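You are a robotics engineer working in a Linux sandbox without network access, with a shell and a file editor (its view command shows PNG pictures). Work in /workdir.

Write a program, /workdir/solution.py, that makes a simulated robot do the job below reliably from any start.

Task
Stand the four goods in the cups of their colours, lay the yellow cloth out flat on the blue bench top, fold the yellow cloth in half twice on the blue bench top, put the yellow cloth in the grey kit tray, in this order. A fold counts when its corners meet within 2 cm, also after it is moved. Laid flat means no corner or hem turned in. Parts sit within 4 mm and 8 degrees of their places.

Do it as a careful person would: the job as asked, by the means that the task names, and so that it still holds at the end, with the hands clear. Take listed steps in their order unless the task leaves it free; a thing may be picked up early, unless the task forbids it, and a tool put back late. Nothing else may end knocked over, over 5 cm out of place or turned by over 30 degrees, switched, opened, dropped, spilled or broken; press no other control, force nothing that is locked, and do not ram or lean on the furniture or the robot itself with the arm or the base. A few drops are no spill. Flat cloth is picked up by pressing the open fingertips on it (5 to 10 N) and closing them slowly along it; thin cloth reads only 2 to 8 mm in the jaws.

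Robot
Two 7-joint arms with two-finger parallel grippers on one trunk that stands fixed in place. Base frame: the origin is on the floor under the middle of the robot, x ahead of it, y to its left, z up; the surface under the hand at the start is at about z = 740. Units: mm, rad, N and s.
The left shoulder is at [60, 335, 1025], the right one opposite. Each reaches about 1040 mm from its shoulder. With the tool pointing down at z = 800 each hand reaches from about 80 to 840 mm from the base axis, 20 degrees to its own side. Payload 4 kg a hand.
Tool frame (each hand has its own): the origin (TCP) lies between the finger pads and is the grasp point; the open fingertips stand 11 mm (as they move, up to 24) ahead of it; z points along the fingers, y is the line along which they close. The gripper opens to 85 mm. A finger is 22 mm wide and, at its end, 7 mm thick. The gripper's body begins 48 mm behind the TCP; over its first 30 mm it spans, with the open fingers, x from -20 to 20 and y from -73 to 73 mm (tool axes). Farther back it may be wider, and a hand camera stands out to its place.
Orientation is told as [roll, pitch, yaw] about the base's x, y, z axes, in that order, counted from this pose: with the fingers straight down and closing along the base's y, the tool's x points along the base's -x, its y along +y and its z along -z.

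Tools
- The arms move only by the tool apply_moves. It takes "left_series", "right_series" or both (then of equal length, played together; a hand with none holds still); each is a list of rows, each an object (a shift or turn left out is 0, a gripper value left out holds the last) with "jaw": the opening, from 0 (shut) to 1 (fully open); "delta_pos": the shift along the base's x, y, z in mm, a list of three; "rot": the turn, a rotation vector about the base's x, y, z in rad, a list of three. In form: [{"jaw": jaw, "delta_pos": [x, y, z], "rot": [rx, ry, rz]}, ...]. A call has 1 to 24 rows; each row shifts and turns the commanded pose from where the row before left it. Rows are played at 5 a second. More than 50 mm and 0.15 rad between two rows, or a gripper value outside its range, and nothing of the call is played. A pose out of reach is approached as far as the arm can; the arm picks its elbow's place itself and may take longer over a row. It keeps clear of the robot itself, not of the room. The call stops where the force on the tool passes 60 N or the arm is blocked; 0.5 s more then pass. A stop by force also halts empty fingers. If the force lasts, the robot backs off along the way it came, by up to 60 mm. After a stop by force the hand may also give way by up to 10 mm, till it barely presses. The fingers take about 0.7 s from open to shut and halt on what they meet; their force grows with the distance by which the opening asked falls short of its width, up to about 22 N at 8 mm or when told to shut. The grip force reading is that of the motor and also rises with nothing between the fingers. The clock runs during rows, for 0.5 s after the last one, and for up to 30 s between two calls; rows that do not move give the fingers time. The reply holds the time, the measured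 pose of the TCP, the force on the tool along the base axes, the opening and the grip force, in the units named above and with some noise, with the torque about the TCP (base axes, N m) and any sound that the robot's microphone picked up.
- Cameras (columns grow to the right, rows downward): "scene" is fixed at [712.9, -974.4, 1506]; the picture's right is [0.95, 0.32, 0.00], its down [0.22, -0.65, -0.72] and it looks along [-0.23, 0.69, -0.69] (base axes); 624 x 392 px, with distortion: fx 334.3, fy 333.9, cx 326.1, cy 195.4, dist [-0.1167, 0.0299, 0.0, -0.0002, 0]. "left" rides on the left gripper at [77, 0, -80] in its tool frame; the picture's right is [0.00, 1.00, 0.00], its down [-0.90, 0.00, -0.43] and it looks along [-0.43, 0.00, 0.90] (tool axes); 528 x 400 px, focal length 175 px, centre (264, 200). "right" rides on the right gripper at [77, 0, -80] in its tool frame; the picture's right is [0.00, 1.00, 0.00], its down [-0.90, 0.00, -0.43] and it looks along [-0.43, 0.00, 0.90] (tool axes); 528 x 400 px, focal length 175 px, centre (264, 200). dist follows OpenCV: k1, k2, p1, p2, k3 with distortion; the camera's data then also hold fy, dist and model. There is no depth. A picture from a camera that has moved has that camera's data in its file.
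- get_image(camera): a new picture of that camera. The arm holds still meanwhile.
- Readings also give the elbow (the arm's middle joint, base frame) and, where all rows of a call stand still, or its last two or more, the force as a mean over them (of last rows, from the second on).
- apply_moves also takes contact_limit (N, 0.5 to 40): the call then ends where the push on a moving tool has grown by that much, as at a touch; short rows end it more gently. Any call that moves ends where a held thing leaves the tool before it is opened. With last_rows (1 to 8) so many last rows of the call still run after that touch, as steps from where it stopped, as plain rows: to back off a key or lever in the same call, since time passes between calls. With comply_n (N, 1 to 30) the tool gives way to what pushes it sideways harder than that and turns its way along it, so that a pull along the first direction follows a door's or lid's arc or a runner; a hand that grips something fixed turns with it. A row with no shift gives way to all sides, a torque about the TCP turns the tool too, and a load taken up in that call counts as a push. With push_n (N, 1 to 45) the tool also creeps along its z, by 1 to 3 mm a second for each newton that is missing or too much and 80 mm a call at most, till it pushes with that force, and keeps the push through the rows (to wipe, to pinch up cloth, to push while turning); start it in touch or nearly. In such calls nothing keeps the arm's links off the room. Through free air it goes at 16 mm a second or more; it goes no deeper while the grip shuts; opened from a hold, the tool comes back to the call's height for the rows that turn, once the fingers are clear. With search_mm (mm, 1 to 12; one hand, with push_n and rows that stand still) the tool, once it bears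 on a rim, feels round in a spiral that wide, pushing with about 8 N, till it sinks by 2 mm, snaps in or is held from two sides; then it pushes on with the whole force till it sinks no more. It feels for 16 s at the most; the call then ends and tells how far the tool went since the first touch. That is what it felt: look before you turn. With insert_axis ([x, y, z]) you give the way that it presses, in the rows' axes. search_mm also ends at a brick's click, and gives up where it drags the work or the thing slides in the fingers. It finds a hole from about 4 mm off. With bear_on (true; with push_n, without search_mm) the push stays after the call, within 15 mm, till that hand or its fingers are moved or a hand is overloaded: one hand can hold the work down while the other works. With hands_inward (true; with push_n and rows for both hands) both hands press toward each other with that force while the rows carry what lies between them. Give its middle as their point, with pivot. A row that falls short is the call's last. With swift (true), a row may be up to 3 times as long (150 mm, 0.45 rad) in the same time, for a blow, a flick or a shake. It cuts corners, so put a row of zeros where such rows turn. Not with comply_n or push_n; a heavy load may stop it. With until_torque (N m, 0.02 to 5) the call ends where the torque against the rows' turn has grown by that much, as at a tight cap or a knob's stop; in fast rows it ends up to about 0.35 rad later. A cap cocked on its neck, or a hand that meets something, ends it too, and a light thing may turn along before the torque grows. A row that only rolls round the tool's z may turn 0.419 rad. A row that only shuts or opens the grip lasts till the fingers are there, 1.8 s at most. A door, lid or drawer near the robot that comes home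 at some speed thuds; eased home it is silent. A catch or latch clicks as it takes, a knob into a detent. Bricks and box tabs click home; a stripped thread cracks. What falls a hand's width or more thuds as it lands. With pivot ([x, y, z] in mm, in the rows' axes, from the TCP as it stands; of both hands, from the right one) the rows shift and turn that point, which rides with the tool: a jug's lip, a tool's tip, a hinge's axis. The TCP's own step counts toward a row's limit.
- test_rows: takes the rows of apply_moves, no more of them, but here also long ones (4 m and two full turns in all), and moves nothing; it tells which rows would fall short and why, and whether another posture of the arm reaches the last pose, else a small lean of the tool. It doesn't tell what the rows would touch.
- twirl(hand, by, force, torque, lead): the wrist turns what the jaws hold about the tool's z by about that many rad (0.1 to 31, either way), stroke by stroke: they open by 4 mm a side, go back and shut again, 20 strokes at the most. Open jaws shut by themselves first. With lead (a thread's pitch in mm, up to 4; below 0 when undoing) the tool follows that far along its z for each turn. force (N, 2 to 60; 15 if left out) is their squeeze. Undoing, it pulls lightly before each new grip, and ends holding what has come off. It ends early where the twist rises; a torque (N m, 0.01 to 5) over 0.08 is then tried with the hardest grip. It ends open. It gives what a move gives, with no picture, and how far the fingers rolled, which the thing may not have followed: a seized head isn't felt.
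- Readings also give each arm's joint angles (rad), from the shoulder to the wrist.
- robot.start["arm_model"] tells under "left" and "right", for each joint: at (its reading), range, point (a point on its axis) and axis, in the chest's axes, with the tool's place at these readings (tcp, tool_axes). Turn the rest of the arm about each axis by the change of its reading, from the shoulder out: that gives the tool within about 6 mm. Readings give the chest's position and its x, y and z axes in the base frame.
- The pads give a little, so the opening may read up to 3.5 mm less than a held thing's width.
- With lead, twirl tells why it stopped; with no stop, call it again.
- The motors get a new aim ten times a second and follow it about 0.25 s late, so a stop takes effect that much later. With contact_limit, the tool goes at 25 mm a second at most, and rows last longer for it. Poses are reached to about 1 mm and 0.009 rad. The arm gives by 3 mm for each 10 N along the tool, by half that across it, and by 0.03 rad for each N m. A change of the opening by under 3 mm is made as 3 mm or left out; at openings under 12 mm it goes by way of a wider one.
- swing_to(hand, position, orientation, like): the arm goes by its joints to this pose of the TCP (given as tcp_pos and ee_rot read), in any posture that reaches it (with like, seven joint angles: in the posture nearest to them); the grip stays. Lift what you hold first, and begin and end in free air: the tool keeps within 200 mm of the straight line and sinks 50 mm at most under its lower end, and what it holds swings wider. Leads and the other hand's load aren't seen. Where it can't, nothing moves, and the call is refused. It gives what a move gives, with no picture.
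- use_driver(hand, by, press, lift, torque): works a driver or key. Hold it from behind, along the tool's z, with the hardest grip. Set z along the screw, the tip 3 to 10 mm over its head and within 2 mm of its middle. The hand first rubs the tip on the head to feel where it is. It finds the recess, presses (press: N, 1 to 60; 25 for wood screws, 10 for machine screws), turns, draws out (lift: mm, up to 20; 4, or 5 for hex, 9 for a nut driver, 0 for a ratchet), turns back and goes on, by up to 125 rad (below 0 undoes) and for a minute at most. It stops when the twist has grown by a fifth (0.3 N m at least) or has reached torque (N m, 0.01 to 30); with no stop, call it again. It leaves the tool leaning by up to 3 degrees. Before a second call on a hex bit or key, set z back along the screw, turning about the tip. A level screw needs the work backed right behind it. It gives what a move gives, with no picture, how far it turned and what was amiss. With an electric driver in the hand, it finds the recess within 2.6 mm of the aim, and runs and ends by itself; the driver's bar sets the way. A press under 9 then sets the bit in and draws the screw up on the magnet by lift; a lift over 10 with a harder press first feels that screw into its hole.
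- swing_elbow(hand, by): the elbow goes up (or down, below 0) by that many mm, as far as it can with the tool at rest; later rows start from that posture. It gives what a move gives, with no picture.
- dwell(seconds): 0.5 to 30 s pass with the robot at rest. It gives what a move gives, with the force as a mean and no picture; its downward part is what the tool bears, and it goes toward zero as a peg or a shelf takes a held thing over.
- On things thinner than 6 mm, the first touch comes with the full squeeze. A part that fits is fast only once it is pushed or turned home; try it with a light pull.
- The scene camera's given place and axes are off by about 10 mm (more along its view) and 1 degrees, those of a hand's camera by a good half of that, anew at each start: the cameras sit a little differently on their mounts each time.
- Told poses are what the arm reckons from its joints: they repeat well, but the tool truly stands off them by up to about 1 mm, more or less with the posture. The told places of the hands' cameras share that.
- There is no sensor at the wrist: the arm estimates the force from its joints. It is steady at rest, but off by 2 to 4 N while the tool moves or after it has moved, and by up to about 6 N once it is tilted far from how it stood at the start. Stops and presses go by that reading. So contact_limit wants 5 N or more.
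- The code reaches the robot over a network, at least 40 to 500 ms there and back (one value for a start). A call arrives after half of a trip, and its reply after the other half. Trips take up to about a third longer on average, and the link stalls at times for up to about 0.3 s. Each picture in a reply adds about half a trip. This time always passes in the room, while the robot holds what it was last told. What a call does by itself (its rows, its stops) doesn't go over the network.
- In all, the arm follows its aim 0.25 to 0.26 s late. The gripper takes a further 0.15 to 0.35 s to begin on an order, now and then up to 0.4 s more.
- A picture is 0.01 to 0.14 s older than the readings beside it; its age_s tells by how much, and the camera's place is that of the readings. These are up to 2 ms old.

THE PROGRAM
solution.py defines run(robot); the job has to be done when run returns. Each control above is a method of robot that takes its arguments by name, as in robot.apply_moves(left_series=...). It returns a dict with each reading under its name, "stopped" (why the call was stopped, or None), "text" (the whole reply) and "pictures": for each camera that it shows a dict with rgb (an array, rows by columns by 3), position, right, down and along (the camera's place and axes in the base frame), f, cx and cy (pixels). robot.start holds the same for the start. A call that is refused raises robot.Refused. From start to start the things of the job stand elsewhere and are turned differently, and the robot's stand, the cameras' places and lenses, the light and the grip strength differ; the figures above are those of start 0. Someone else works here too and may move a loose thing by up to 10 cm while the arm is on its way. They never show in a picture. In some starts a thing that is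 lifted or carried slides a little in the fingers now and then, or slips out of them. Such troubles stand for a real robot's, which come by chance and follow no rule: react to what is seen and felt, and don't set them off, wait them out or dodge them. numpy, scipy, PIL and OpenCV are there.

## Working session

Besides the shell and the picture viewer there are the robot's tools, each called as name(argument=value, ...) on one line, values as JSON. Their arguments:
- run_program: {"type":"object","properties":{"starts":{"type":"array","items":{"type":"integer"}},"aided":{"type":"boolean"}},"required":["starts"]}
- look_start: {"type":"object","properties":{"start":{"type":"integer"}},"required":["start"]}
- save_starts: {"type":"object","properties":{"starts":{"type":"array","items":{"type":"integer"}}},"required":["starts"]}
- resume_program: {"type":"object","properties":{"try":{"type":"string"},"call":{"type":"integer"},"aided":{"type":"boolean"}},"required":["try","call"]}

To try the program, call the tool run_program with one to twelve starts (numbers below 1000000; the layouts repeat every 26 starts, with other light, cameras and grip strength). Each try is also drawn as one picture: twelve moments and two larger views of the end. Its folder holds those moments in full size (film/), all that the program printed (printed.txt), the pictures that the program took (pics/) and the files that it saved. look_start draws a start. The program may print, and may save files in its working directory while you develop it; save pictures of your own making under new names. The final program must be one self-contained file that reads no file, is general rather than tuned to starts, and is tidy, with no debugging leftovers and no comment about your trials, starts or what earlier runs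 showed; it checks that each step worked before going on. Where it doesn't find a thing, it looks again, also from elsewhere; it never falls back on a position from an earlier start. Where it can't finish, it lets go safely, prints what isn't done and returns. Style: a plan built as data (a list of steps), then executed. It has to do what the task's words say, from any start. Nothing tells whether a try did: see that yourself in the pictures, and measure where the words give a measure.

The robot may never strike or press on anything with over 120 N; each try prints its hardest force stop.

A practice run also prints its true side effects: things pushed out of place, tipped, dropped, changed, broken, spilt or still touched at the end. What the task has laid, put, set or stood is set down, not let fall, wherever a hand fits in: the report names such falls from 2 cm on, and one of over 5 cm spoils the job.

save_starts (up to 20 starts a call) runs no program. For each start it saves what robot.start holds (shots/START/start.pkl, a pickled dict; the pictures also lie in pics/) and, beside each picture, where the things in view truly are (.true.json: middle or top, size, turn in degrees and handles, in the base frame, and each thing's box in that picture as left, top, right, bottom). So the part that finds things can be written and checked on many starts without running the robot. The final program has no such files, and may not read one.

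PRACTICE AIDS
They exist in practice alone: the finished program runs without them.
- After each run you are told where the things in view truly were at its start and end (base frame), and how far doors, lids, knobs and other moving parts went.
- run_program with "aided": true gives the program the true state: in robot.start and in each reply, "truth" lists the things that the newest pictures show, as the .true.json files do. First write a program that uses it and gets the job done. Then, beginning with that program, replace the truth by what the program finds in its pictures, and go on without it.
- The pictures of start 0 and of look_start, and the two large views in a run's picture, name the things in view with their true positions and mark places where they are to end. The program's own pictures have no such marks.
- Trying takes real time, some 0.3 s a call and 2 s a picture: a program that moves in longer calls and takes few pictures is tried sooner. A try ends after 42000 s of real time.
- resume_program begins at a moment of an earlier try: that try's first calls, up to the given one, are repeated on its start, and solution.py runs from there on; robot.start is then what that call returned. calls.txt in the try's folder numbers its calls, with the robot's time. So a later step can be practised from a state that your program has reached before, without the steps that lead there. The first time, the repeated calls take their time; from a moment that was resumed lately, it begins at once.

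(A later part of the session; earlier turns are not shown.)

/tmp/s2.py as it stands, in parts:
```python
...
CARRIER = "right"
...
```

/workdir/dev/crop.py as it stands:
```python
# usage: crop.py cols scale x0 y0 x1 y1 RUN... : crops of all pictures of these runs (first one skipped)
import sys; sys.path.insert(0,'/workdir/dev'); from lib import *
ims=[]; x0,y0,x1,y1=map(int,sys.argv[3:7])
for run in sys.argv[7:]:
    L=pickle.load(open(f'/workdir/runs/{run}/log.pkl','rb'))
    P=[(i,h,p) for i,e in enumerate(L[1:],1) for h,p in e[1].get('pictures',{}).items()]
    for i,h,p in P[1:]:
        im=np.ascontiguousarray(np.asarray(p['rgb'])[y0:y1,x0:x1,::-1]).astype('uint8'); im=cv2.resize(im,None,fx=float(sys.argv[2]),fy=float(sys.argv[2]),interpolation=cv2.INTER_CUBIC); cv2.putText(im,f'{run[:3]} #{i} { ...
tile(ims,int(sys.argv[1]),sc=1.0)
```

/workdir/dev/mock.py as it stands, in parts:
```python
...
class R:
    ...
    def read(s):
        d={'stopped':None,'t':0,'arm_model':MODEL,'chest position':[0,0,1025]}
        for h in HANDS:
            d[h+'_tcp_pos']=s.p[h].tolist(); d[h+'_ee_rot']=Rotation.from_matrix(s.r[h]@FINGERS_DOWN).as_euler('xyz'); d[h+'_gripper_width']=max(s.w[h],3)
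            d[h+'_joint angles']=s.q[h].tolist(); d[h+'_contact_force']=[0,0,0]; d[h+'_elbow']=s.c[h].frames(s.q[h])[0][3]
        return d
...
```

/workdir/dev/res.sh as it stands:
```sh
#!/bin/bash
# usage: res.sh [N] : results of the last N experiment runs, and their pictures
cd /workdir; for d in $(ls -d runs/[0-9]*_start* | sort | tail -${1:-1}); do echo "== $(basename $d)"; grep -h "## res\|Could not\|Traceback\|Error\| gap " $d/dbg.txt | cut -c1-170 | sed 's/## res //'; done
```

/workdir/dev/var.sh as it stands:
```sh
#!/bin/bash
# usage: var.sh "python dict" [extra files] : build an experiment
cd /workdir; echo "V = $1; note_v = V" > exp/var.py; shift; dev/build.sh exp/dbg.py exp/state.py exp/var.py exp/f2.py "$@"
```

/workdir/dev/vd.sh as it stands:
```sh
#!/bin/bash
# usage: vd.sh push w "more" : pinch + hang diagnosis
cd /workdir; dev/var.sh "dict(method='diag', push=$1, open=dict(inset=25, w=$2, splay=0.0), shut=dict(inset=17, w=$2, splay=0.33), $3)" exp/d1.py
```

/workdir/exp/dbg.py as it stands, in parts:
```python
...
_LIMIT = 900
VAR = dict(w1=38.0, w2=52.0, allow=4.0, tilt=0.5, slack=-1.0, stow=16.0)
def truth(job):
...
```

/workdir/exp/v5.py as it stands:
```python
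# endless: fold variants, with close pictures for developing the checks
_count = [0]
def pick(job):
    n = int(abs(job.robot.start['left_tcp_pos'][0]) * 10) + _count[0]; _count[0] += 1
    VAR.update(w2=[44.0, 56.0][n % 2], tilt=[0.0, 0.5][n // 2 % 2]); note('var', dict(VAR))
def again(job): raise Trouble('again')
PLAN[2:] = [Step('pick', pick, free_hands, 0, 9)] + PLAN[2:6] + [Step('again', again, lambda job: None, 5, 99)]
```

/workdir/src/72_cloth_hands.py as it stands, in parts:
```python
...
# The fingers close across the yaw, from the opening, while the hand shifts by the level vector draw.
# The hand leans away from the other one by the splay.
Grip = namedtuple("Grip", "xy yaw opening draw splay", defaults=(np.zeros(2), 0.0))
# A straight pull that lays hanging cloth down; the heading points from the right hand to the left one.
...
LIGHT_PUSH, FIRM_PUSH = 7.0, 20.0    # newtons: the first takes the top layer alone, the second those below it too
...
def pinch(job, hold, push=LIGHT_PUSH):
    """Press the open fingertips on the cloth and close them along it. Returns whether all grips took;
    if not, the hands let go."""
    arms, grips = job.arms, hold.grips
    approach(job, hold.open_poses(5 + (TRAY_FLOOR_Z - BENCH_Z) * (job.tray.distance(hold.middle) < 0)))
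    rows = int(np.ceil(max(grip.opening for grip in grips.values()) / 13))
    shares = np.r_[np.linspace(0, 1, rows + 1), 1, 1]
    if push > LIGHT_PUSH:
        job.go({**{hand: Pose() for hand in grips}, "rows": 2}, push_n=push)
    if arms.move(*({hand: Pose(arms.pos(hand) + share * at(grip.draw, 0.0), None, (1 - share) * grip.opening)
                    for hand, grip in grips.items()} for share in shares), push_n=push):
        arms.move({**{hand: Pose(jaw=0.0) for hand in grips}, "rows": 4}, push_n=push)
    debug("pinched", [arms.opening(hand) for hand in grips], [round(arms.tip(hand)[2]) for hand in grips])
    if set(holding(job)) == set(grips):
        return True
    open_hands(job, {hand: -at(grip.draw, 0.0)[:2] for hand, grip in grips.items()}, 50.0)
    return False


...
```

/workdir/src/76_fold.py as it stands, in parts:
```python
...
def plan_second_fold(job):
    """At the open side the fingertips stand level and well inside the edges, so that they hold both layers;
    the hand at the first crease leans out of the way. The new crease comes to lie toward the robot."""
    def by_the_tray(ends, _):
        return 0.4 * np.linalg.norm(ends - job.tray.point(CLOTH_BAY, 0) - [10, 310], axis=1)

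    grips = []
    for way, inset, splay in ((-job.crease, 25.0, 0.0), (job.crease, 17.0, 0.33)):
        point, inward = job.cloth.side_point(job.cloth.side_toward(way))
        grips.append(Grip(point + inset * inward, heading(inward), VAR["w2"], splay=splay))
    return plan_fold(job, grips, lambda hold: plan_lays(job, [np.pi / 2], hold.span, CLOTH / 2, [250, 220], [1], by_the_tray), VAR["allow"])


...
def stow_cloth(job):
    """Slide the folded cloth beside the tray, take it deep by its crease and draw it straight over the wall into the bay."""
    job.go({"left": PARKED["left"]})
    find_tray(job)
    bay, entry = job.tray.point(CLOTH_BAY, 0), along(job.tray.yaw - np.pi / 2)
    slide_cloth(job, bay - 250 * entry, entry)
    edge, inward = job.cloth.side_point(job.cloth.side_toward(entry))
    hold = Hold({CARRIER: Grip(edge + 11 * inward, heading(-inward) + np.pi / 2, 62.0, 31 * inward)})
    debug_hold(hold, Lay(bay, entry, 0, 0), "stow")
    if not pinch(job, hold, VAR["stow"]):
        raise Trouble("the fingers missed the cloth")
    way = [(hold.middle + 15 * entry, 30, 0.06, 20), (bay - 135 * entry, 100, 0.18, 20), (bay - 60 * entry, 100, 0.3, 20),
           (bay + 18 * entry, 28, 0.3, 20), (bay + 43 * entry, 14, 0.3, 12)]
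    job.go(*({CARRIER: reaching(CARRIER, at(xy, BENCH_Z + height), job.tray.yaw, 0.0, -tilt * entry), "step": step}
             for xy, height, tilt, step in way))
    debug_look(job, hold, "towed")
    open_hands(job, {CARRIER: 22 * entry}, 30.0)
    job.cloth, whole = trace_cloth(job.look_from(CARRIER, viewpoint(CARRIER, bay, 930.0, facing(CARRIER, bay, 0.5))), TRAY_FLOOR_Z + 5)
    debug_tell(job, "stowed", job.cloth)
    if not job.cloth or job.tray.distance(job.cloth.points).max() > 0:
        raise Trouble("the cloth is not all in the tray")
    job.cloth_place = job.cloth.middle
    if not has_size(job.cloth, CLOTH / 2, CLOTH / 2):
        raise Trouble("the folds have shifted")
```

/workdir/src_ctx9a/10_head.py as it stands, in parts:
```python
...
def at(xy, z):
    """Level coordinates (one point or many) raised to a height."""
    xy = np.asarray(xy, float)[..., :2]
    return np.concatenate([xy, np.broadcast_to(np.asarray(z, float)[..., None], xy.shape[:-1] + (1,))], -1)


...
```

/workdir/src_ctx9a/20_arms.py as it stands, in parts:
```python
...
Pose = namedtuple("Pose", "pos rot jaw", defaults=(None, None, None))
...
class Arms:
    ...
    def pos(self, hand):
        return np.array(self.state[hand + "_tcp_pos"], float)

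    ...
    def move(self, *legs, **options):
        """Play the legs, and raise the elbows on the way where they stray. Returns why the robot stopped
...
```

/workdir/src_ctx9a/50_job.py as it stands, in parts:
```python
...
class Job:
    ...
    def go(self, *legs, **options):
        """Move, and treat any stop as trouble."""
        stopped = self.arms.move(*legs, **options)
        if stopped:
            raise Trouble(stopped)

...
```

resume_program(try="027_start72", call=159, aided=true)

```text
start 72: the program ran to its end; ended at 413 s after 17 calls; force stops 0; side effects: none; picture: runs/045_start72/film.png
truly, at the start (base frame, mm): teal spray bottle middle [552.0, -98.0, 794.0], turned 58.0 degrees; orange keyboard brush middle [649.0, -198.0, 779.0], turned 40.0 degrees; red air blower middle [716.0, -110.0, 796.0], turned -22.0 degrees; purple swab tube middle [446.0, -132.0, 786.0], turned 47.0 degrees; yellow cloth middle [496.0, 139.0, 764.0], its own corners [[451.0, 137.0, 741.0], [500.0, 55.0, 741.0], [439.0, 90.0, 762.0], [564.0, 252.0, 742.0]], 21% lying open; blue bench top top [605.0, -55.0, 740.0], turned -90.0 degrees; grey kit tray top [479.0, -345.0, 744.0], turned -90.0 degrees; grey kit tray middle [515.0, -345.0, 755.0], turned -90.0 degrees
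truly, at the end (base frame, mm): teal spray bottle middle [622.0, -265.0, 798.0], turned 38.0 degrees; orange keyboard brush middle [622.0, -317.0, 783.0], turned 28.0 degrees; red air blower middle [622.0, -370.0, 800.0], turned 117.0 degrees; purple swab tube middle [622.0, -426.0, 790.0], turned 10.0 degrees; yellow cloth middle [521.0, 24.0, 746.0], its own corners [[449.0, -81.0, 741.0], [655.0, -11.0, 741.0], [656.0, -14.0, 745.0], [451.0, -80.0, 749.0]], 38% lying open; blue bench top top [605.0, -55.0, 740.0], turned -90.0 degrees; grey kit tray top [479.0, -345.0, 744.0], turned -90.0 degrees; grey kit tray middle [515.0, -345.0, 755.0], turned -90.0 degrees; red scrap tray middle [585.0, -820.0, 754.0], turned -90.0 degrees
```

```bash
cd /workdir && dev/vd.sh 30 38 ""
```

```text
(no output)
```

resume_program(try="027_start72", call=159, aided=true)

```text
start 72: the program ran to its end; ended at 364 s after 11 calls; force stops 0; side effects: ck cloth is still touched; picture: runs/046_start72/film.png
truly, at the start (base frame, mm): teal spray bottle middle [552.0, -98.0, 794.0], turned 58.0 degrees; orange keyboard brush middle [649.0, -198.0, 779.0], turned 40.0 degrees; red air blower middle [716.0, -110.0, 796.0], turned -22.0 degrees; purple swab tube middle [446.0, -132.0, 786.0], turned 47.0 degrees; yellow cloth middle [496.0, 139.0, 764.0], its own corners [[451.0, 137.0, 741.0], [500.0, 55.0, 741.0], [439.0, 90.0, 762.0], [564.0, 252.0, 742.0]], 21% lying open; blue bench top top [605.0, -55.0, 740.0], turned -90.0 degrees; grey kit tray top [479.0, -345.0, 744.0], turned -90.0 degrees; grey kit tray middle [515.0, -345.0, 755.0], turned -90.0 degrees
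truly, at the end (base frame, mm): teal spray bottle middle [622.0, -265.0, 798.0], turned 38.0 degrees; orange keyboard brush middle [622.0, -317.0, 783.0], turned 28.0 degrees; red air blower middle [622.0, -370.0, 800.0], turned 117.0 degrees; purple swab tube middle [622.0, -426.0, 790.0], turned 10.0 degrees; yellow cloth middle [638.0, 29.0, 827.0], its own corners [[659.0, -36.0, 752.0], [672.0, -35.0, 752.0], [678.0, -41.0, 754.0], [649.0, -41.0, 758.0]], 7% lying open; blue bench top top [605.0, -55.0, 740.0], turned -90.0 degrees; grey kit tray top [479.0, -345.0, 744.0], turned -90.0 degrees; grey kit tray middle [515.0, -345.0, 755.0], turned -90.0 degrees
```

```bash
cd /workdir && dev/vd.sh 20 58 "lead=2"
```

```text
(no output)
```

resume_program(try="027_start72", call=159, aided=true)

```text
start 72: the program ran to its end; ended at 372 s after 11 calls; force stops 0; side effects: ck cloth is still touched; picture: runs/047_start72/film.png
truly, at the start (base frame, mm): teal spray bottle middle [552.0, -98.0, 794.0], turned 58.0 degrees; orange keyboard brush middle [649.0, -198.0, 779.0], turned 40.0 degrees; red air blower middle [716.0, -110.0, 796.0], turned -22.0 degrees; purple swab tube middle [446.0, -132.0, 786.0], turned 47.0 degrees; yellow cloth middle [496.0, 139.0, 764.0], its own corners [[451.0, 137.0, 741.0], [500.0, 55.0, 741.0], [439.0, 90.0, 762.0], [564.0, 252.0, 742.0]], 21% lying open; blue bench top top [605.0, -55.0, 740.0], turned -90.0 degrees; grey kit tray top [479.0, -345.0, 744.0], turned -90.0 degrees; grey kit tray middle [515.0, -345.0, 755.0], turned -90.0 degrees
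truly, at the end (base frame, mm): teal spray bottle middle [622.0, -265.0, 798.0], turned 38.0 degrees; orange keyboard brush middle [622.0, -317.0, 783.0], turned 28.0 degrees; red air blower middle [622.0, -370.0, 800.0], turned 117.0 degrees; purple swab tube middle [622.0, -426.0, 790.0], turned 10.0 degrees; yellow cloth middle [639.0, 30.0, 845.0], its own corners [[663.0, -35.0, 772.0], [672.0, -37.0, 772.0], [678.0, -41.0, 771.0], [652.0, -42.0, 779.0]], 6% lying open; blue bench top top [605.0, -55.0, 740.0], turned -90.0 degrees; grey kit tray top [479.0, -345.0, 744.0], turned -90.0 degrees; grey kit tray middle [515.0, -345.0, 755.0], turned -90.0 degrees
```

```bash
cd /workdir && dev/res.sh 3 | grep -v " gap\|^flat"; python3 dev/crop.py 8 1.8 204 80 324 300 045_start72 046_start72 047_start72
```

```text
== 045_start72
pinched [4.4, 4.4] F-1 -136,77,9 -139,77,1 147,83,5 146,80,1
opened [71.2, 61.2] F1 -149,75,9 -152,74,1 157,86,4 156,82,1
again [88.0, 4.8] F-1 -120,75,9 -124,74,1 132,89,5 131,86,1
## Could not experiment: stopped in row 3 (left hand): the held thing left the tool; the commanded pose is now the measured one.
== 046_start72
pinched [8.8, 4.4] F-1 -132,84,9 -134,82,1 149,83,4 149,78,1
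hung [4.0, 4.4] F0 -5,80,18 7,79,13 21,91,15 17,82,13
== 047_start72
pinched [4.4, 4.4] F-0 -125,79,9 -128,78,1 133,85,4 133,81,1
hung [4.0, 4.0] F-0 -18,81,40 -7,79,32 6,90,32 3,84,32
```

View /workdir/view/a.png

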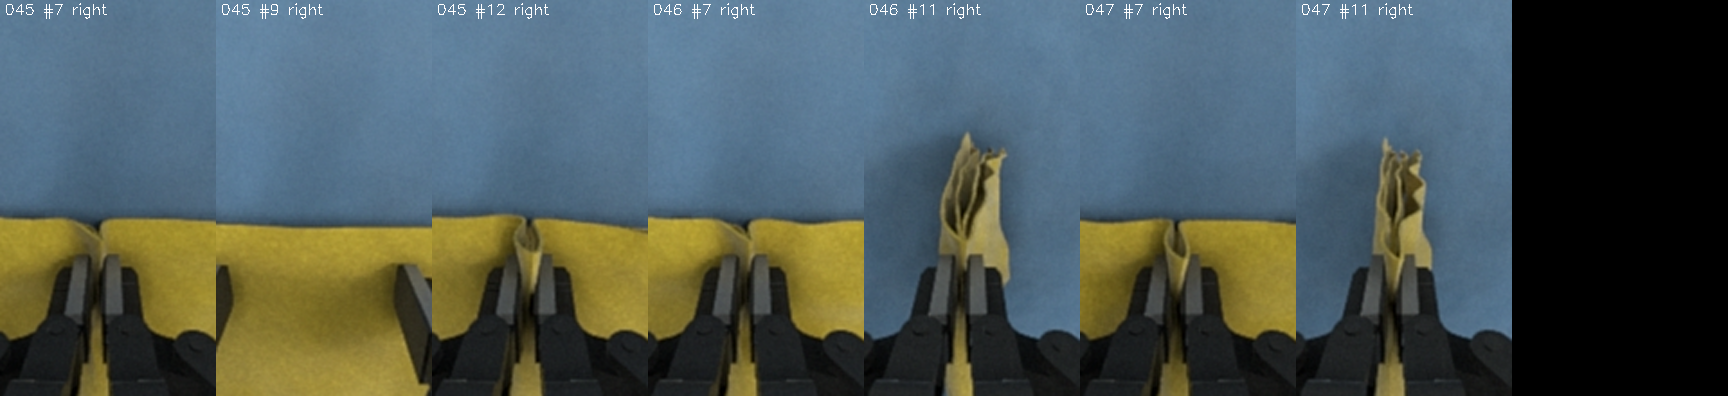

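```bash
cd /workdir && python3 - <<'E'
p='src/72_cloth_hands.py'; s=open(p).read()
s=s.replace("""# The hand leans away from the other one by the splay.
Grip = namedtuple("Grip", "xy yaw opening draw splay", defaults=(np.zeros(2), 0.0))""","""# The hand leans away from the other one by the splay, and begins to close after so many rows of delay.
Grip = namedtuple("Grip", "xy yaw opening draw splay delay", defaults=(np.zeros(2), 0.0, 0))""")
a=s.index("    shares = np.r_[np.linspace(0, 1, rows + 1), 1, 1]"); b=s.index("        arms.move({**{hand: Pose(jaw=0.0) for hand in grips}")
s=s[:a]+'''    shares = [{hand: np.clip((row - grip.delay) / rows, 0, 1) for hand, grip in grips.items()}
              for row in range(rows + 3 + max(grip.delay for grip in grips.values()))]
    if push > LIGHT_PUSH:
        job.go({**{hand: Pose() for hand in grips}, "rows": 2}, push_n=push)
    if arms.move(*({hand: Pose(arms.pos(hand) + share[hand] * at(grip.draw, 0.0), None, (1 - share[hand]) * grip.opening)
                    for hand, grip in grips.items()} for share in shares), push_n=push):
'''+s[b:]
open(p,'w').write(s)
p='src/76_fold.py'; s=open(p).read()
s=s.replace("for way, inset, splay in ((-job.crease, 25.0, 0.0), (job.crease, 17.0, 0.33)):","for way, inset, splay, delay in ((-job.crease, 25.0, 0.0, VAR[\"lead\"]), (job.crease, 17.0, 0.33, 0)):")
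s=s.replace('VAR["w2"], splay=splay))','VAR["w2"], splay=splay, delay=delay))')
s=s.replace("(bay + 18 * entry, 28, 0.3, 20), (bay + 43 * entry, 14, 0.3, 12)]","(bay + 18 * entry, 32, 0.3, 20), (bay + 43 * entry, 20, 0.3, 12)]")
s=s.replace("{CARRIER: 22 * entry}, 30.0)","{CARRIER: 18 * entry}, 30.0)")
open(p,'w').write(s)
s=open('exp/dbg.py').read()
s=s.replace("w2=52.0, allow=4.0","w2=58.0, lead=2, allow=4.0")
open('exp/dbg.py','w').write(s)
s=open('exp/v5.py').read()
s=s.replace("w2=[44.0, 56.0][n % 2],","w2=[38.0, 58.0][n % 2], lead=[0, 2][n % 2],")
open('exp/v5.py','w').write(s)
E
dev/build.sh exp/dbg.py exp/pic.py exp/v5.py; cat dev/mock.py | head -20; cp -r src src_ctx10a
```

```text
# kinematic dry run of the cloth stage with scripted outlines: catches code errors, reports reach and arm gaps
import sys,os; os.chdir('/tmp'); src=open('/workdir/solution.py').read(); exec(compile(src,'solution.py','exec'))
def poly(P):
    P=np.array(P,float); return Outline(np.concatenate([np.linspace(a,b,60,endpoint=False) for a,b in zip(P,np.roll(P,-1,0))]))
def rect(c,d,l,w): return poly([c+d*a*l/2+across(d)*b*w/2 for a,b in ((-1,-1),(1,-1),(1,1),(-1,1))])
import pickle; MODEL=pickle.load(open('/workdir/dev/ik.pkl','rb'))[0]
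class R:
    class Refused(Exception): pass
    def __init__(s):
        s.c={h:Chain(MODEL[h],[0,0,1025]) for h in HANDS}; s.q={h:s.c[h].at.copy() for h in HANDS}; s.swings=0
        s.p={h:s.c[h].tcp+[0,0,1025] for h in HANDS}; s.r={h:np.array(MODEL[h]['tool_axes']).T for h in HANDS}; s.w={h:85.0 for h in HANDS}; s.start=s.read(); s.worst={}; s.rows=0
    def read(s):
        d={'stopped':None,'t':0,'arm_model':MODEL,'chest position':[0,0,1025]}
        for h in HANDS:
            d[h+'_tcp_pos']=s.p[h].tolist(); d[h+'_ee_rot']=Rotation.from_matrix(s.r[h]@FINGERS_DOWN).as_euler('xyz'); d[h+'_gripper_width']=max(s.w[h],3)
            d[h+'_joint angles']=s.q[h].tolist(); d[h+'_contact_force']=[0,0,0]; d[h+'_elbow']=s.c[h].frames(s.q[h])[0][3]
        return d
    def settle(s,h):
        c=s.c[h]; Q=np.eye(3)
        for own in turn(c.axes*(s.q[h]-c.at)[:,None]): Q=Q@own
```

run_program(starts=[76,77,78,79,80,81,82,83,84,85,86,87], aided=true)

```text
start 76: the program ran to its end; ended at 905 s after 379 calls; force stops 0; side effects: ck cloth is still touched; picture: runs/048_start76/film.png
truly, at the start (base frame, mm): teal spray bottle middle [471.0, -70.0, 794.0], turned -177.0 degrees; orange keyboard brush middle [714.0, -108.0, 779.0], turned 0.0 degrees; red air blower middle [630.0, -66.0, 796.0], turned 92.0 degrees; purple swab tube middle [348.0, -77.0, 786.0], turned -4.0 degrees; yellow cloth middle [514.0, 134.0, 763.0], its own corners [[487.0, 98.0, 741.0], [572.0, 66.0, 741.0], [498.0, 63.0, 767.0], [513.0, 243.0, 744.0]], 20% lying open; blue bench top top [505.0, -5.0, 740.0], turned -90.0 degrees; grey kit tray top [379.0, -295.0, 744.0], turned -90.0 degrees; grey kit tray middle [415.0, -295.0, 755.0], turned -90.0 degrees
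truly, at the end (base frame, mm): teal spray bottle middle [522.0, -217.0, 798.0], turned 165.0 degrees; orange keyboard brush middle [522.0, -267.0, 783.0], turned -91.0 degrees; red air blower middle [520.0, -320.0, 800.0], turned 80.0 degrees; purple swab tube middle [521.0, -376.0, 790.0], turned -47.0 degrees; yellow cloth middle [443.0, -191.0, 1050.0], its own corners [[424.0, -248.0, 910.0], [451.0, -182.0, 1153.0], [487.0, -156.0, 1159.0], [459.0, -226.0, 958.0]], 10% lying open; blue bench top top [505.0, -5.0, 740.0], turned -90.0 degrees; grey kit tray top [379.0, -295.0, 744.0], turned -90.0 degrees; grey kit tray middle [415.0, -295.0, 755.0], turned -90.0 degrees; red scrap tray middle [485.0, -770.0, 754.0], turned -90.0 degrees
CRASH

start 77: the program ran to its end; ended at 903 s after 372 calls; force stops 0; side effects: none; picture: runs/048_start77/film.png
truly, at the start (base frame, mm): teal spray bottle middle [426.0, -55.0, 794.0], turned -140.0 degrees; orange keyboard brush middle [329.0, -99.0, 779.0], turned 132.0 degrees; red air blower middle [557.0, -50.0, 796.0], turned -161.0 degrees; purple swab tube middle [594.0, -117.0, 786.0], turned -71.0 degrees; yellow cloth middle [474.0, 126.0, 760.0], its own corners [[427.0, 109.0, 741.0], [503.0, 40.0, 741.0], [518.0, 88.0, 787.0], [533.0, 276.0, 743.0]], 26% lying open; blue bench top top [505.0, -5.0, 740.0], turned -90.0 degrees; grey kit tray top [379.0, -295.0, 744.0], turned -90.0 degrees; grey kit tray middle [415.0, -295.0, 755.0], turned -90.0 degrees
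truly, at the end (base frame, mm): teal spray bottle middle [521.0, -215.0, 798.0], turned -163.0 degrees; orange keyboard brush middle [519.0, -265.0, 783.0], turned 99.0 degrees; red air blower middle [519.0, -319.0, 800.0], turned 171.0 degrees; purple swab tube middle [519.0, -375.0, 790.0], turned -134.0 degrees; yellow cloth middle [447.0, 167.0, 743.0], its own corners [[629.0, 291.0, 747.0], [564.0, -9.0, 745.0], [258.0, 54.0, 741.0], [347.0, 228.0, 753.0]], 87% lying open; blue bench top top [505.0, -5.0, 740.0], turned -90.0 degrees; grey kit tray top [378.0, -294.0, 744.0], turned -90.0 degrees; grey kit tray middle [414.0, -294.0, 755.0], turned -90.0 degrees; red scrap tray middle [485.0, -770.0, 754.0], turned -90.0 degrees
CRASH

start 78: the program ran to its end; ended at 903 s after 422 calls; force stops 0; side effects: none; picture: runs/048_start78/film.png
truly, at the start (base frame, mm): teal spray bottle middle [541.0, -56.0, 794.0], turned -56.0 degrees; orange keyboard brush middle [745.0, -133.0, 779.0], turned 116.0 degrees; red air blower middle [387.0, -106.0, 796.0], turned -158.0 degrees; purple swab tube middle [469.0, -104.0, 786.0], turned 141.0 degrees; yellow cloth middle [554.0, 109.0, 761.0], its own corners [[528.0, 75.0, 741.0], [626.0, 55.0, 741.0], [534.0, 49.0, 741.0], [510.0, 249.0, 741.0]], 24% lying open; blue bench top top [555.0, -55.0, 740.0], turned -90.0 degrees; grey kit tray top [429.0, -345.0, 744.0], turned -90.0 degrees; grey kit tray middle [465.0, -345.0, 755.0], turned -90.0 degrees
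truly, at the end (base frame, mm): teal spray bottle middle [571.0, -267.0, 798.0], turned -78.0 degrees; orange keyboard brush middle [571.0, -316.0, 783.0], turned 148.0 degrees; red air blower middle [571.0, -369.0, 800.0], turned 2.0 degrees; purple swab tube middle [571.0, -426.0, 790.0], turned 101.0 degrees; yellow cloth middle [501.0, 22.0, 743.0], its own corners [[645.0, -143.0, 741.0], [662.0, 168.0, 752.0], [356.0, 147.0, 741.0], [350.0, -115.0, 741.0]], 93% lying open; blue bench top top [555.0, -55.0, 740.0], turned -90.0 degrees; grey kit tray top [429.0, -345.0, 744.0], turned -90.0 degrees; grey kit tray middle [465.0, -345.0, 755.0], turned -90.0 degrees
CRASH

start 79: the program ran to its end; ended at 901 s after 405 calls; force stops 0; side effects: ck cloth is still touched; picture: runs/048_start79/film.png
truly, at the start (base frame, mm): teal spray bottle middle [861.0, -117.0, 794.0], turned 150.0 degrees; orange keyboard brush middle [639.0, -76.0, 779.0], turned 112.0 degrees; red air blower middle [539.0, -30.0, 796.0], turned -55.0 degrees; purple swab tube middle [643.0, -129.0, 786.0], turned 140.0 degrees; yellow cloth middle [659.0, 121.0, 765.0], its own corners [[613.0, 96.0, 741.0], [697.0, 53.0, 741.0], [611.0, 76.0, 775.0], [702.0, 255.0, 743.0]], 23% lying open; blue bench top top [705.0, -5.0, 740.0], turned -90.0 degrees; grey kit tray top [579.0, -295.0, 744.0], turned -90.0 degrees; grey kit tray middle [615.0, -295.0, 755.0], turned -90.0 degrees
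truly, at the end (base frame, mm): teal spray bottle middle [721.0, -216.0, 798.0], turned 19.0 degrees; orange keyboard brush middle [721.0, -266.0, 783.0], turned 106.0 degrees; red air blower middle [721.0, -319.0, 800.0], turned -75.0 degrees; purple swab tube middle [721.0, -377.0, 790.0], turned 115.0 degrees; yellow cloth middle [517.0, 101.0, 888.0], its own corners [[555.0, 127.0, 850.0], [548.0, 115.0, 845.0], [579.0, 104.0, 803.0], [570.0, 136.0, 874.0]], 11% lying open; blue bench top top [705.0, -5.0, 740.0], turned -90.0 degrees; grey kit tray top [579.0, -295.0, 744.0], turned -90.0 degrees; red scrap tray middle [685.0, -770.0, 754.0], turned -90.0 degrees; grey kit tray middle [615.0, -295.0, 755.0], turned -90.0 degrees
CRASH

start 80: the program ran to its end; ended at 902 s after 387 calls; force stops 0; side effects: ck cloth is still touched; picture: runs/048_start80/film.png
truly, at the start (base frame, mm): teal spray bottle middle [706.0, -3.0, 794.0], turned -160.0 degrees; orange keyboard brush middle [465.0, -101.0, 779.0], turned 68.0 degrees; red air blower middle [715.0, -242.0, 796.0], turned 25.0 degrees; purple swab tube middle [556.0, -35.0, 786.0], turned 19.0 degrees; yellow cloth middle [611.0, 158.0, 766.0], its own corners [[584.0, 125.0, 741.0], [682.0, 102.0, 741.0], [579.0, 91.0, 774.0], [604.0, 272.0, 742.0]], 19% lying open; blue bench top top [605.0, -5.0, 740.0], turned -90.0 degrees; grey kit tray top [479.0, -295.0, 744.0], turned -90.0 degrees; grey kit tray middle [515.0, -295.0, 755.0], turned -90.0 degrees
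truly, at the end (base frame, mm): teal spray bottle middle [621.0, -214.0, 798.0], turned -146.0 degrees; orange keyboard brush middle [621.0, -265.0, 783.0], turned 46.0 degrees; red air blower middle [620.0, -317.0, 800.0], turned -141.0 degrees; purple swab tube middle [620.0, -375.0, 790.0], turned -15.0 degrees; yellow cloth middle [586.0, 42.0, 742.0], its own corners [[747.0, 198.0, 741.0], [742.0, -116.0, 744.0], [425.0, -112.0, 741.0], [430.0, 195.0, 741.0]], 99% lying open; blue bench top top [605.0, -5.0, 740.0], turned -90.0 degrees; grey kit tray top [478.0, -294.0, 744.0], turned -90.0 degrees; grey kit tray middle [514.0, -294.0, 755.0], turned -90.0 degrees
CRASH

start 81: the program ran to its end; ended at 902 s after 383 calls; force stops 0; side effects: ck cloth is still touched; picture: runs/048_start81/film.png
truly, at the start (base frame, mm): teal spray bottle middle [714.0, -79.0, 794.0], turned 163.0 degrees; orange keyboard brush middle [592.0, -41.0, 779.0], turned 65.0 degrees; red air blower middle [823.0, -162.0, 796.0], turned 114.0 degrees; purple swab tube middle [428.0, -155.0, 786.0], turned -10.0 degrees; yellow cloth middle [603.0, 101.0, 760.0], its own corners [[558.0, 76.0, 741.0], [634.0, 20.0, 741.0], [564.0, 50.0, 765.0], [645.0, 255.0, 742.0]], 24% lying open; blue bench top top [655.0, -55.0, 740.0], turned -90.0 degrees; grey kit tray top [529.0, -345.0, 744.0], turned -90.0 degrees; grey kit tray middle [565.0, -345.0, 755.0], turned -90.0 degrees
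truly, at the end (base frame, mm): teal spray bottle middle [671.0, -267.0, 798.0], turned -13.0 degrees; orange keyboard brush middle [671.0, -316.0, 783.0], turned 38.0 degrees; red air blower middle [672.0, -369.0, 800.0], turned -51.0 degrees; purple swab tube middle [671.0, -426.0, 790.0], turned -45.0 degrees; yellow cloth middle [531.0, 63.0, 743.0], its own corners [[699.0, 201.0, 749.0], [422.0, 226.0, 755.0], [383.0, -79.0, 742.0], [658.0, -103.0, 741.0]], 91% lying open; blue bench top top [655.0, -55.0, 740.0], turned -90.0 degrees; grey kit tray top [529.0, -345.0, 744.0], turned -90.0 degrees; grey kit tray middle [565.0, -345.0, 755.0], turned -90.0 degrees
CRASH

start 82: the program ran to its end; ended at 900 s after 414 calls; force stops 0; side effects: none; picture: runs/048_start82/film.png
truly, at the start (base frame, mm): teal spray bottle middle [599.0, -152.0, 794.0], turned 38.0 degrees; orange keyboard brush middle [658.0, -190.0, 779.0], turned -27.0 degrees; red air blower middle [806.0, -264.0, 796.0], turned 120.0 degrees; purple swab tube middle [409.0, -172.0, 786.0], turned -106.0 degrees; yellow cloth middle [564.0, 165.0, 763.0], its own corners [[519.0, 130.0, 741.0], [600.0, 76.0, 741.0], [526.0, 100.0, 776.0], [579.0, 299.0, 742.0]], 22% lying open; blue bench top top [655.0, -55.0, 740.0], turned -90.0 degrees; grey kit tray top [529.0, -345.0, 744.0], turned -90.0 degrees; grey kit tray middle [565.0, -345.0, 755.0], turned -90.0 degrees
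truly, at the end (base frame, mm): teal spray bottle middle [534.0, -340.0, 761.0], turned 166.0 degrees; orange keyboard brush middle [672.0, -316.0, 783.0], turned -38.0 degrees; red air blower middle [806.0, -264.0, 796.0], turned 120.0 degrees; purple swab tube middle [672.0, -427.0, 790.0], turned -140.0 degrees; yellow cloth middle [527.0, -91.0, 745.0], its own corners [[611.0, -28.0, 755.0], [610.0, -33.0, 741.0], [599.0, -9.0, 741.0], [608.0, -29.0, 752.0]], 27% lying open; blue bench top top [655.0, -55.0, 740.0], turned -90.0 degrees; grey kit tray top [529.0, -345.0, 744.0], turned -90.0 degrees; grey kit tray middle [565.0, -345.0, 755.0], turned -90.0 degrees
CRASH

start 83: the program ran to its end; ended at 900 s after 373 calls; force stops 0; side effects: none; picture: runs/048_start83/film.png
truly, at the start (base frame, mm): teal spray bottle middle [696.0, -45.0, 794.0], turned -1.0 degrees; orange keyboard brush middle [619.0, -188.0, 779.0], turned 175.0 degrees; red air blower middle [736.0, -174.0, 796.0], turned -34.0 degrees; purple swab tube middle [586.0, -87.0, 786.0], turned 108.0 degrees; yellow cloth middle [653.0, 75.0, 765.0], its own corners [[601.0, 59.0, 741.0], [674.0, 0.0, 741.0], [605.0, -6.0, 758.0], [733.0, 206.0, 743.0]], 20% lying open; blue bench top top [705.0, -55.0, 740.0], turned -90.0 degrees; grey kit tray top [579.0, -345.0, 744.0], turned -90.0 degrees; grey kit tray middle [615.0, -345.0, 755.0], turned -90.0 degrees
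truly, at the end (base frame, mm): teal spray bottle middle [720.0, -265.0, 798.0], turned 25.0 degrees; orange keyboard brush middle [721.0, -316.0, 783.0], turned 162.0 degrees; red air blower middle [720.0, -369.0, 800.0], turned -74.0 degrees; purple swab tube middle [721.0, -427.0, 790.0], turned 74.0 degrees; yellow cloth middle [527.0, 104.0, 752.0], its own corners [[560.0, 277.0, 742.0], [578.0, -19.0, 741.0], [578.0, -16.0, 741.0], [540.0, 258.0, 760.0]], 35% lying open; blue bench top top [705.0, -55.0, 740.0], turned -90.0 degrees; grey kit tray top [579.0, -345.0, 744.0], turned -90.0 degrees; grey kit tray middle [615.0, -345.0, 755.0], turned -90.0 degrees
CRASH

start 84: the program ran to its end; ended at 901 s after 375 calls; force stops 0; side effects: ck cloth is still touched; picture: runs/048_start84/film.png
truly, at the start (base frame, mm): teal spray bottle middle [492.0, -139.0, 794.0], turned -84.0 degrees; orange keyboard brush middle [713.0, -96.0, 779.0], turned 71.0 degrees; red air blower middle [514.0, -10.0, 796.0], turned 30.0 degrees; purple swab tube middle [562.0, -79.0, 786.0], turned -69.0 degrees; yellow cloth middle [478.0, 134.0, 766.0], its own corners [[439.0, 101.0, 741.0], [524.0, 48.0, 743.0], [441.0, 47.0, 766.0], [475.0, 258.0, 741.0]], 19% lying open; blue bench top top [555.0, -5.0, 740.0], turned -90.0 degrees; grey kit tray top [429.0, -295.0, 744.0], turned -90.0 degrees; grey kit tray middle [465.0, -295.0, 755.0], turned -90.0 degrees
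truly, at the end (base frame, mm): teal spray bottle middle [572.0, -215.0, 798.0], turned -95.0 degrees; orange keyboard brush middle [571.0, -267.0, 783.0], turned 59.0 degrees; red air blower middle [572.0, -320.0, 800.0], turned -4.0 degrees; purple swab tube middle [571.0, -377.0, 790.0], turned -135.0 degrees; yellow cloth middle [724.0, 72.0, 935.0], its own corners [[692.0, 206.0, 1032.0], [684.0, -39.0, 1025.0], [707.0, -83.0, 821.0], [715.0, 193.0, 788.0]], 19% lying open; blue bench top top [555.0, -5.0, 740.0], turned -90.0 degrees; grey kit tray top [429.0, -295.0, 744.0], turned -90.0 degrees
CRASH

start 85: the program ran to its end; ended at 902 s after 426 calls; force stops 0; side effects: none; picture: runs/048_start85/film.png
truly, at the start (base frame, mm): teal spray bottle middle [861.0, -47.0, 794.0], turned 50.0 degrees; orange keyboard brush middle [562.0, 117.0, 779.0], turned 131.0 degrees; red air blower middle [713.0, 16.0, 796.0], turned 170.0 degrees; purple swab tube middle [619.0, 79.0, 786.0], turned -39.0 degrees; yellow cloth middle [659.0, 336.0, 764.0], its own corners [[606.0, 317.0, 741.0], [676.0, 259.0, 741.0], [599.0, 291.0, 755.0], [711.0, 452.0, 741.0]], 19% lying open; grey kit tray top [579.0, -195.0, 744.0], turned -90.0 degrees; grey kit tray middle [615.0, -195.0, 755.0], turned -90.0 degrees
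truly, at the end (base frame, mm): teal spray bottle middle [743.0, -104.0, 798.0], turned 99.0 degrees; orange keyboard brush middle [746.0, -154.0, 783.0], turned 111.0 degrees; red air blower middle [747.0, -208.0, 800.0], turned 49.0 degrees; purple swab tube middle [751.0, -265.0, 790.0], turned 136.0 degrees; yellow cloth middle [597.0, -203.0, 750.0], its own corners [[656.0, -115.0, 752.0], [655.0, -114.0, 749.0], [661.0, -118.0, 747.0], [667.0, -132.0, 745.0]], 24% lying open; blue bench top top [705.0, 95.0, 740.0], turned -90.0 degrees; grey kit tray top [605.0, -192.0, 744.0], turned -87.0 degrees; grey kit tray middle [641.0, -190.0, 755.0], turned -87.0 degrees
CRASH

start 86: the program ran to its end; ended at 902 s after 419 calls; force stops 0; side effects: ck cloth is still touched; picture: runs/048_start86/film.png
truly, at the start (base frame, mm): teal spray bottle middle [716.0, -56.0, 794.0], turned 64.0 degrees; orange keyboard brush middle [436.0, -91.0, 779.0], turned 45.0 degrees; red air blower middle [586.0, -94.0, 796.0], turned 13.0 degrees; purple swab tube middle [507.0, -74.0, 786.0], turned -93.0 degrees; yellow cloth middle [658.0, 193.0, 761.0], its own corners [[617.0, 186.0, 741.0], [704.0, 122.0, 741.0], [680.0, 87.0, 785.0], [694.0, 327.0, 742.0]], 22% lying open; blue bench top top [655.0, -5.0, 740.0], turned -90.0 degrees; grey kit tray top [529.0, -295.0, 744.0], turned -90.0 degrees; grey kit tray middle [565.0, -295.0, 755.0], turned -90.0 degrees
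truly, at the end (base frame, mm): teal spray bottle middle [671.0, -217.0, 798.0], turned -108.0 degrees; orange keyboard brush middle [671.0, -266.0, 783.0], turned -4.0 degrees; red air blower middle [671.0, -319.0, 800.0], turned 178.0 degrees; purple swab tube middle [671.0, -375.0, 790.0], turned -128.0 degrees; yellow cloth middle [525.0, -282.0, 750.0], its own corners [[601.0, -203.0, 745.0], [594.0, -207.0, 747.0], [595.0, -204.0, 752.0], [597.0, -226.0, 752.0]], 24% lying open; blue bench top top [655.0, -5.0, 740.0], turned -90.0 degrees; grey kit tray top [529.0, -295.0, 744.0], turned -90.0 degrees; grey kit tray middle [565.0, -295.0, 755.0], turned -90.0 degrees; red scrap tray middle [635.0, -770.0, 754.0], turned -90.0 degrees
CRASH

start 87: the program ran to its end; ended at 901 s after 442 calls; force stops 0; side effects: none; picture: runs/048_start87/film.png
truly, at the start (base frame, mm): teal spray bottle middle [551.0, -169.0, 794.0], turned -104.0 degrees; orange keyboard brush middle [537.0, -71.0, 779.0], turned 157.0 degrees; red air blower middle [753.0, -196.0, 796.0], turned 167.0 degrees; purple swab tube middle [441.0, -121.0, 786.0], turned 91.0 degrees; yellow cloth middle [497.0, 89.0, 765.0], its own corners [[461.0, 82.0, 741.0], [534.0, 7.0, 741.0], [455.0, 29.0, 787.0], [540.0, 208.0, 750.0]], 19% lying open; blue bench top top [555.0, -55.0, 740.0], turned -90.0 degrees; grey kit tray top [429.0, -345.0, 744.0], turned -90.0 degrees; grey kit tray middle [465.0, -345.0, 755.0], turned -90.0 degrees
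truly, at the end (base frame, mm): teal spray bottle middle [604.0, -268.0, 798.0], turned -119.0 degrees; orange keyboard brush middle [609.0, -318.0, 783.0], turned 136.0 degrees; red air blower middle [614.0, -372.0, 800.0], turned 163.0 degrees; purple swab tube middle [620.0, -428.0, 790.0], turned 24.0 degrees; yellow cloth middle [446.0, -114.0, 746.0], its own corners [[367.0, -39.0, 741.0], [378.0, -39.0, 744.0], [376.0, -50.0, 760.0], [365.0, -50.0, 741.0]], 25% lying open; blue bench top top [555.0, -55.0, 740.0], turned -90.0 degrees; grey kit tray top [470.0, -362.0, 744.0], turned -84.0 degrees; grey kit tray middle [506.0, -358.0, 755.0], turned -84.0 degrees
CRASH
```

```bash
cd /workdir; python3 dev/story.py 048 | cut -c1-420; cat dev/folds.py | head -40
```

```text
start76 t122-892  S21 T25 L31 T35 L48 edge!stopped_in_row_3_(righ22 T28 L31 E66 E82 E92 w<426>98{2,1,2,4} F[8,9] F[27] S[19] -!!again.26 T24 T37 L34 E49 L54 E87 w97{3,3,0,6} g<431>98{4} F[8,10] -!!the_cloth_lies_out_of_rea50 E47 T38 L31
start77 t136-885  S27 tip!stopped_in_row_8_(left20 T39 L39 E43 L54 E70 E95 w98{4,2,-1,8} g99{9} b99{9} g99{9} U75 E96 w<434>99{2,2,2,1} F[4,13] F[25] S[21] -!!again.26 T16 T17 T37 L43 E51 L45 E74 w86
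start78 t137-898  S23 tipMISS23 T49 L49 E78 w80 E94 w<438>99{-2,0,3,2} F[9,13] F[17] S[29] -!!again.28 T15 T36 L75 w83 E92 w99{2,-2,8} g<439>99{5,1} F[9,11] F[27] S[29] -!!again.28 T22 T40 L58 E94
start79 t147-883  S24 T40 L47 E69 T44 L61 E85 L50 E68 T48 T53 L57 E96 w98{2,10} g98{7} b98{7} g98{6,2,3} U74 E95 w97 w98{2,9} g<440>99{4,1,2} F[5,7] F[20] S[19] -!!again.27
start80 t464-891  start!it_does_not_go_into_it!stopped_in_row_2_(righ!right_hand_out_of_reac!right_hand_out_of_reac20 T31 length!stopped_in_row_3_(righ20 T37 L33 T29 T32 L48 E64 E96 w98 g99 b100{5,5,3,4,3} U75 E97
start81 t190-884  S24 T53 L60 E85 L59 E86 w86 E92 w99{10} g100{10} b<439>100{4,1,2,5} F[7,17] F[18] S[31] -!!again.27 T19 T25 T32 L47 E83 E91 w98{5,3,5} g97{5,9} g98{10} b98{7} g98{6}
start82 t269-858  start!stopped_in_row_9_(righ!the_fingers_missed_it.!the_fingers_missed_it.!the_fingers_missed_it.!the_fingers_missed_it.!the_fingers_missed_it.!the_fingers_missed_it.!the_fingers_missed_it.!the_fingers_missed_it.!the_fingers_missed_it.!the_fingers_missed_it.!!spray_bottle,_air_blower22 T35 L35 edgeMISS33 T40 lengthMISS40 L60 E87 w97 w97 g98 b98 g98{3,3,-1} U78 E93 g96{1,1,4} g97 b98{10} g98{8} U75 E
start83 t184-871  S20 T43 L60 E90 E80 w88 w93 w93{1,2,-1,4} w95 w97 w94 w96{5} g95{4,1,2,-1} E96 w100{3,10} g100{9} b100{9} g100{10,1,3} U75 E96 w100{9} g100{9} b100{3,-2,3,4} fold!!the_cloth_slipped_out_of_44 T29 L32
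start84 t136-878  S19 T34 L46 E62 E86 w94 w97 edgeMISS97 E90 w92 w98 w94 w94{2,5} g94{5} b94{4,7} g95{5,0} w97 w<439>100{2,3,2,4} F[4,9] F[13] S[18] -!!again.26 T57 length!stopped_in_row_1_(left57 E62 E81
start85 t299-820  start!it_does_not_go_into_it20 T43 lengthMISS42 L37 E69 edge!the_cloth_slipped_out_32 T33 L39 E83 E81 w86 w89 E92 w97 w98{4,5} g99{5} b99{5} g<441>99{4,2,3} F[3,16] F[34]
start86 t182-827  S22 T27 T48 L64 E94 w99{9} g<438>99{5,3,3,2} F[4,7] F[19] S[17] -!!again.26 T18 T34 L50 E88 w94 w95 w<437>99{3,1,2,5} F[7,8] F[15]
start87 t263-845  start!it_does_not_go_into_it19 T46 L44 E46 L66 E94 w<441>98{2,1,2,2} F[4,17] F[31] S[25] -!!again.28 T18 T39 L32 E61 E78 w82 E89 w<436>98{1,4,1,-0} F[4,9] F[23]
# usage: folds.py NNN : signed corner offsets after each fold, in lay coordinates (back from the lay's end, toward the left hand)
import sys,re,glob; sys.path.insert(0,'/workdir/dev'); from lib import *
from story import events
for d in sorted(glob.glob(f'/workdir/runs/{sys.argv[1]}_start*')):
    run=os.path.basename(d); E=events(run); txt=open(d+'/dbg.txt').read()
    holds=re.findall(r"## hold \d+ (\{.*?\}) span (\S+) lay \[(.*?)\] \[(.*?)\] (\d+) fold",txt); n=0
    for i,e in enumerate(E):
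        if e['label']!='folded' or 'grips' not in e: continue
        before=E[i-1]['c']; c=e['c']; g=e['grips']; L,R=np.array(g['left'][:2]),np.array(g['right'][:2]); line=unit(L-R); mid=(L+R)/2
        dd=e['d']; h=[h for h in holds if eval(h[0],{'np':np})==g][0]; end=np.array(h[2].split(),float)
        l2=across(dd); l2=l2*np.sign(l2@line) ; sgn=np.sign(cross(l2,dd)); d0=across(line)*sgn
        s=''
        for k in np.lexsort([(before[:,:2]-mid)@d0>0,(before[:,:2]-mid)@line<0]):
            b=before[k,:2]-mid; a=c[k,:2]-end
            s+=' %s%s(%3.0f)%4.0f,%4.0f,z%-2.0f'%('L' if b@line>0 else 'R','bot' if b@d0>0 else 'top',abs(b@d0),-a@dd,a@l2,c[k,2]-740)
        print(run[9:],'F%d'%(1 if e['o'].spread>0.4 else 2),e['jaws'],s)
```

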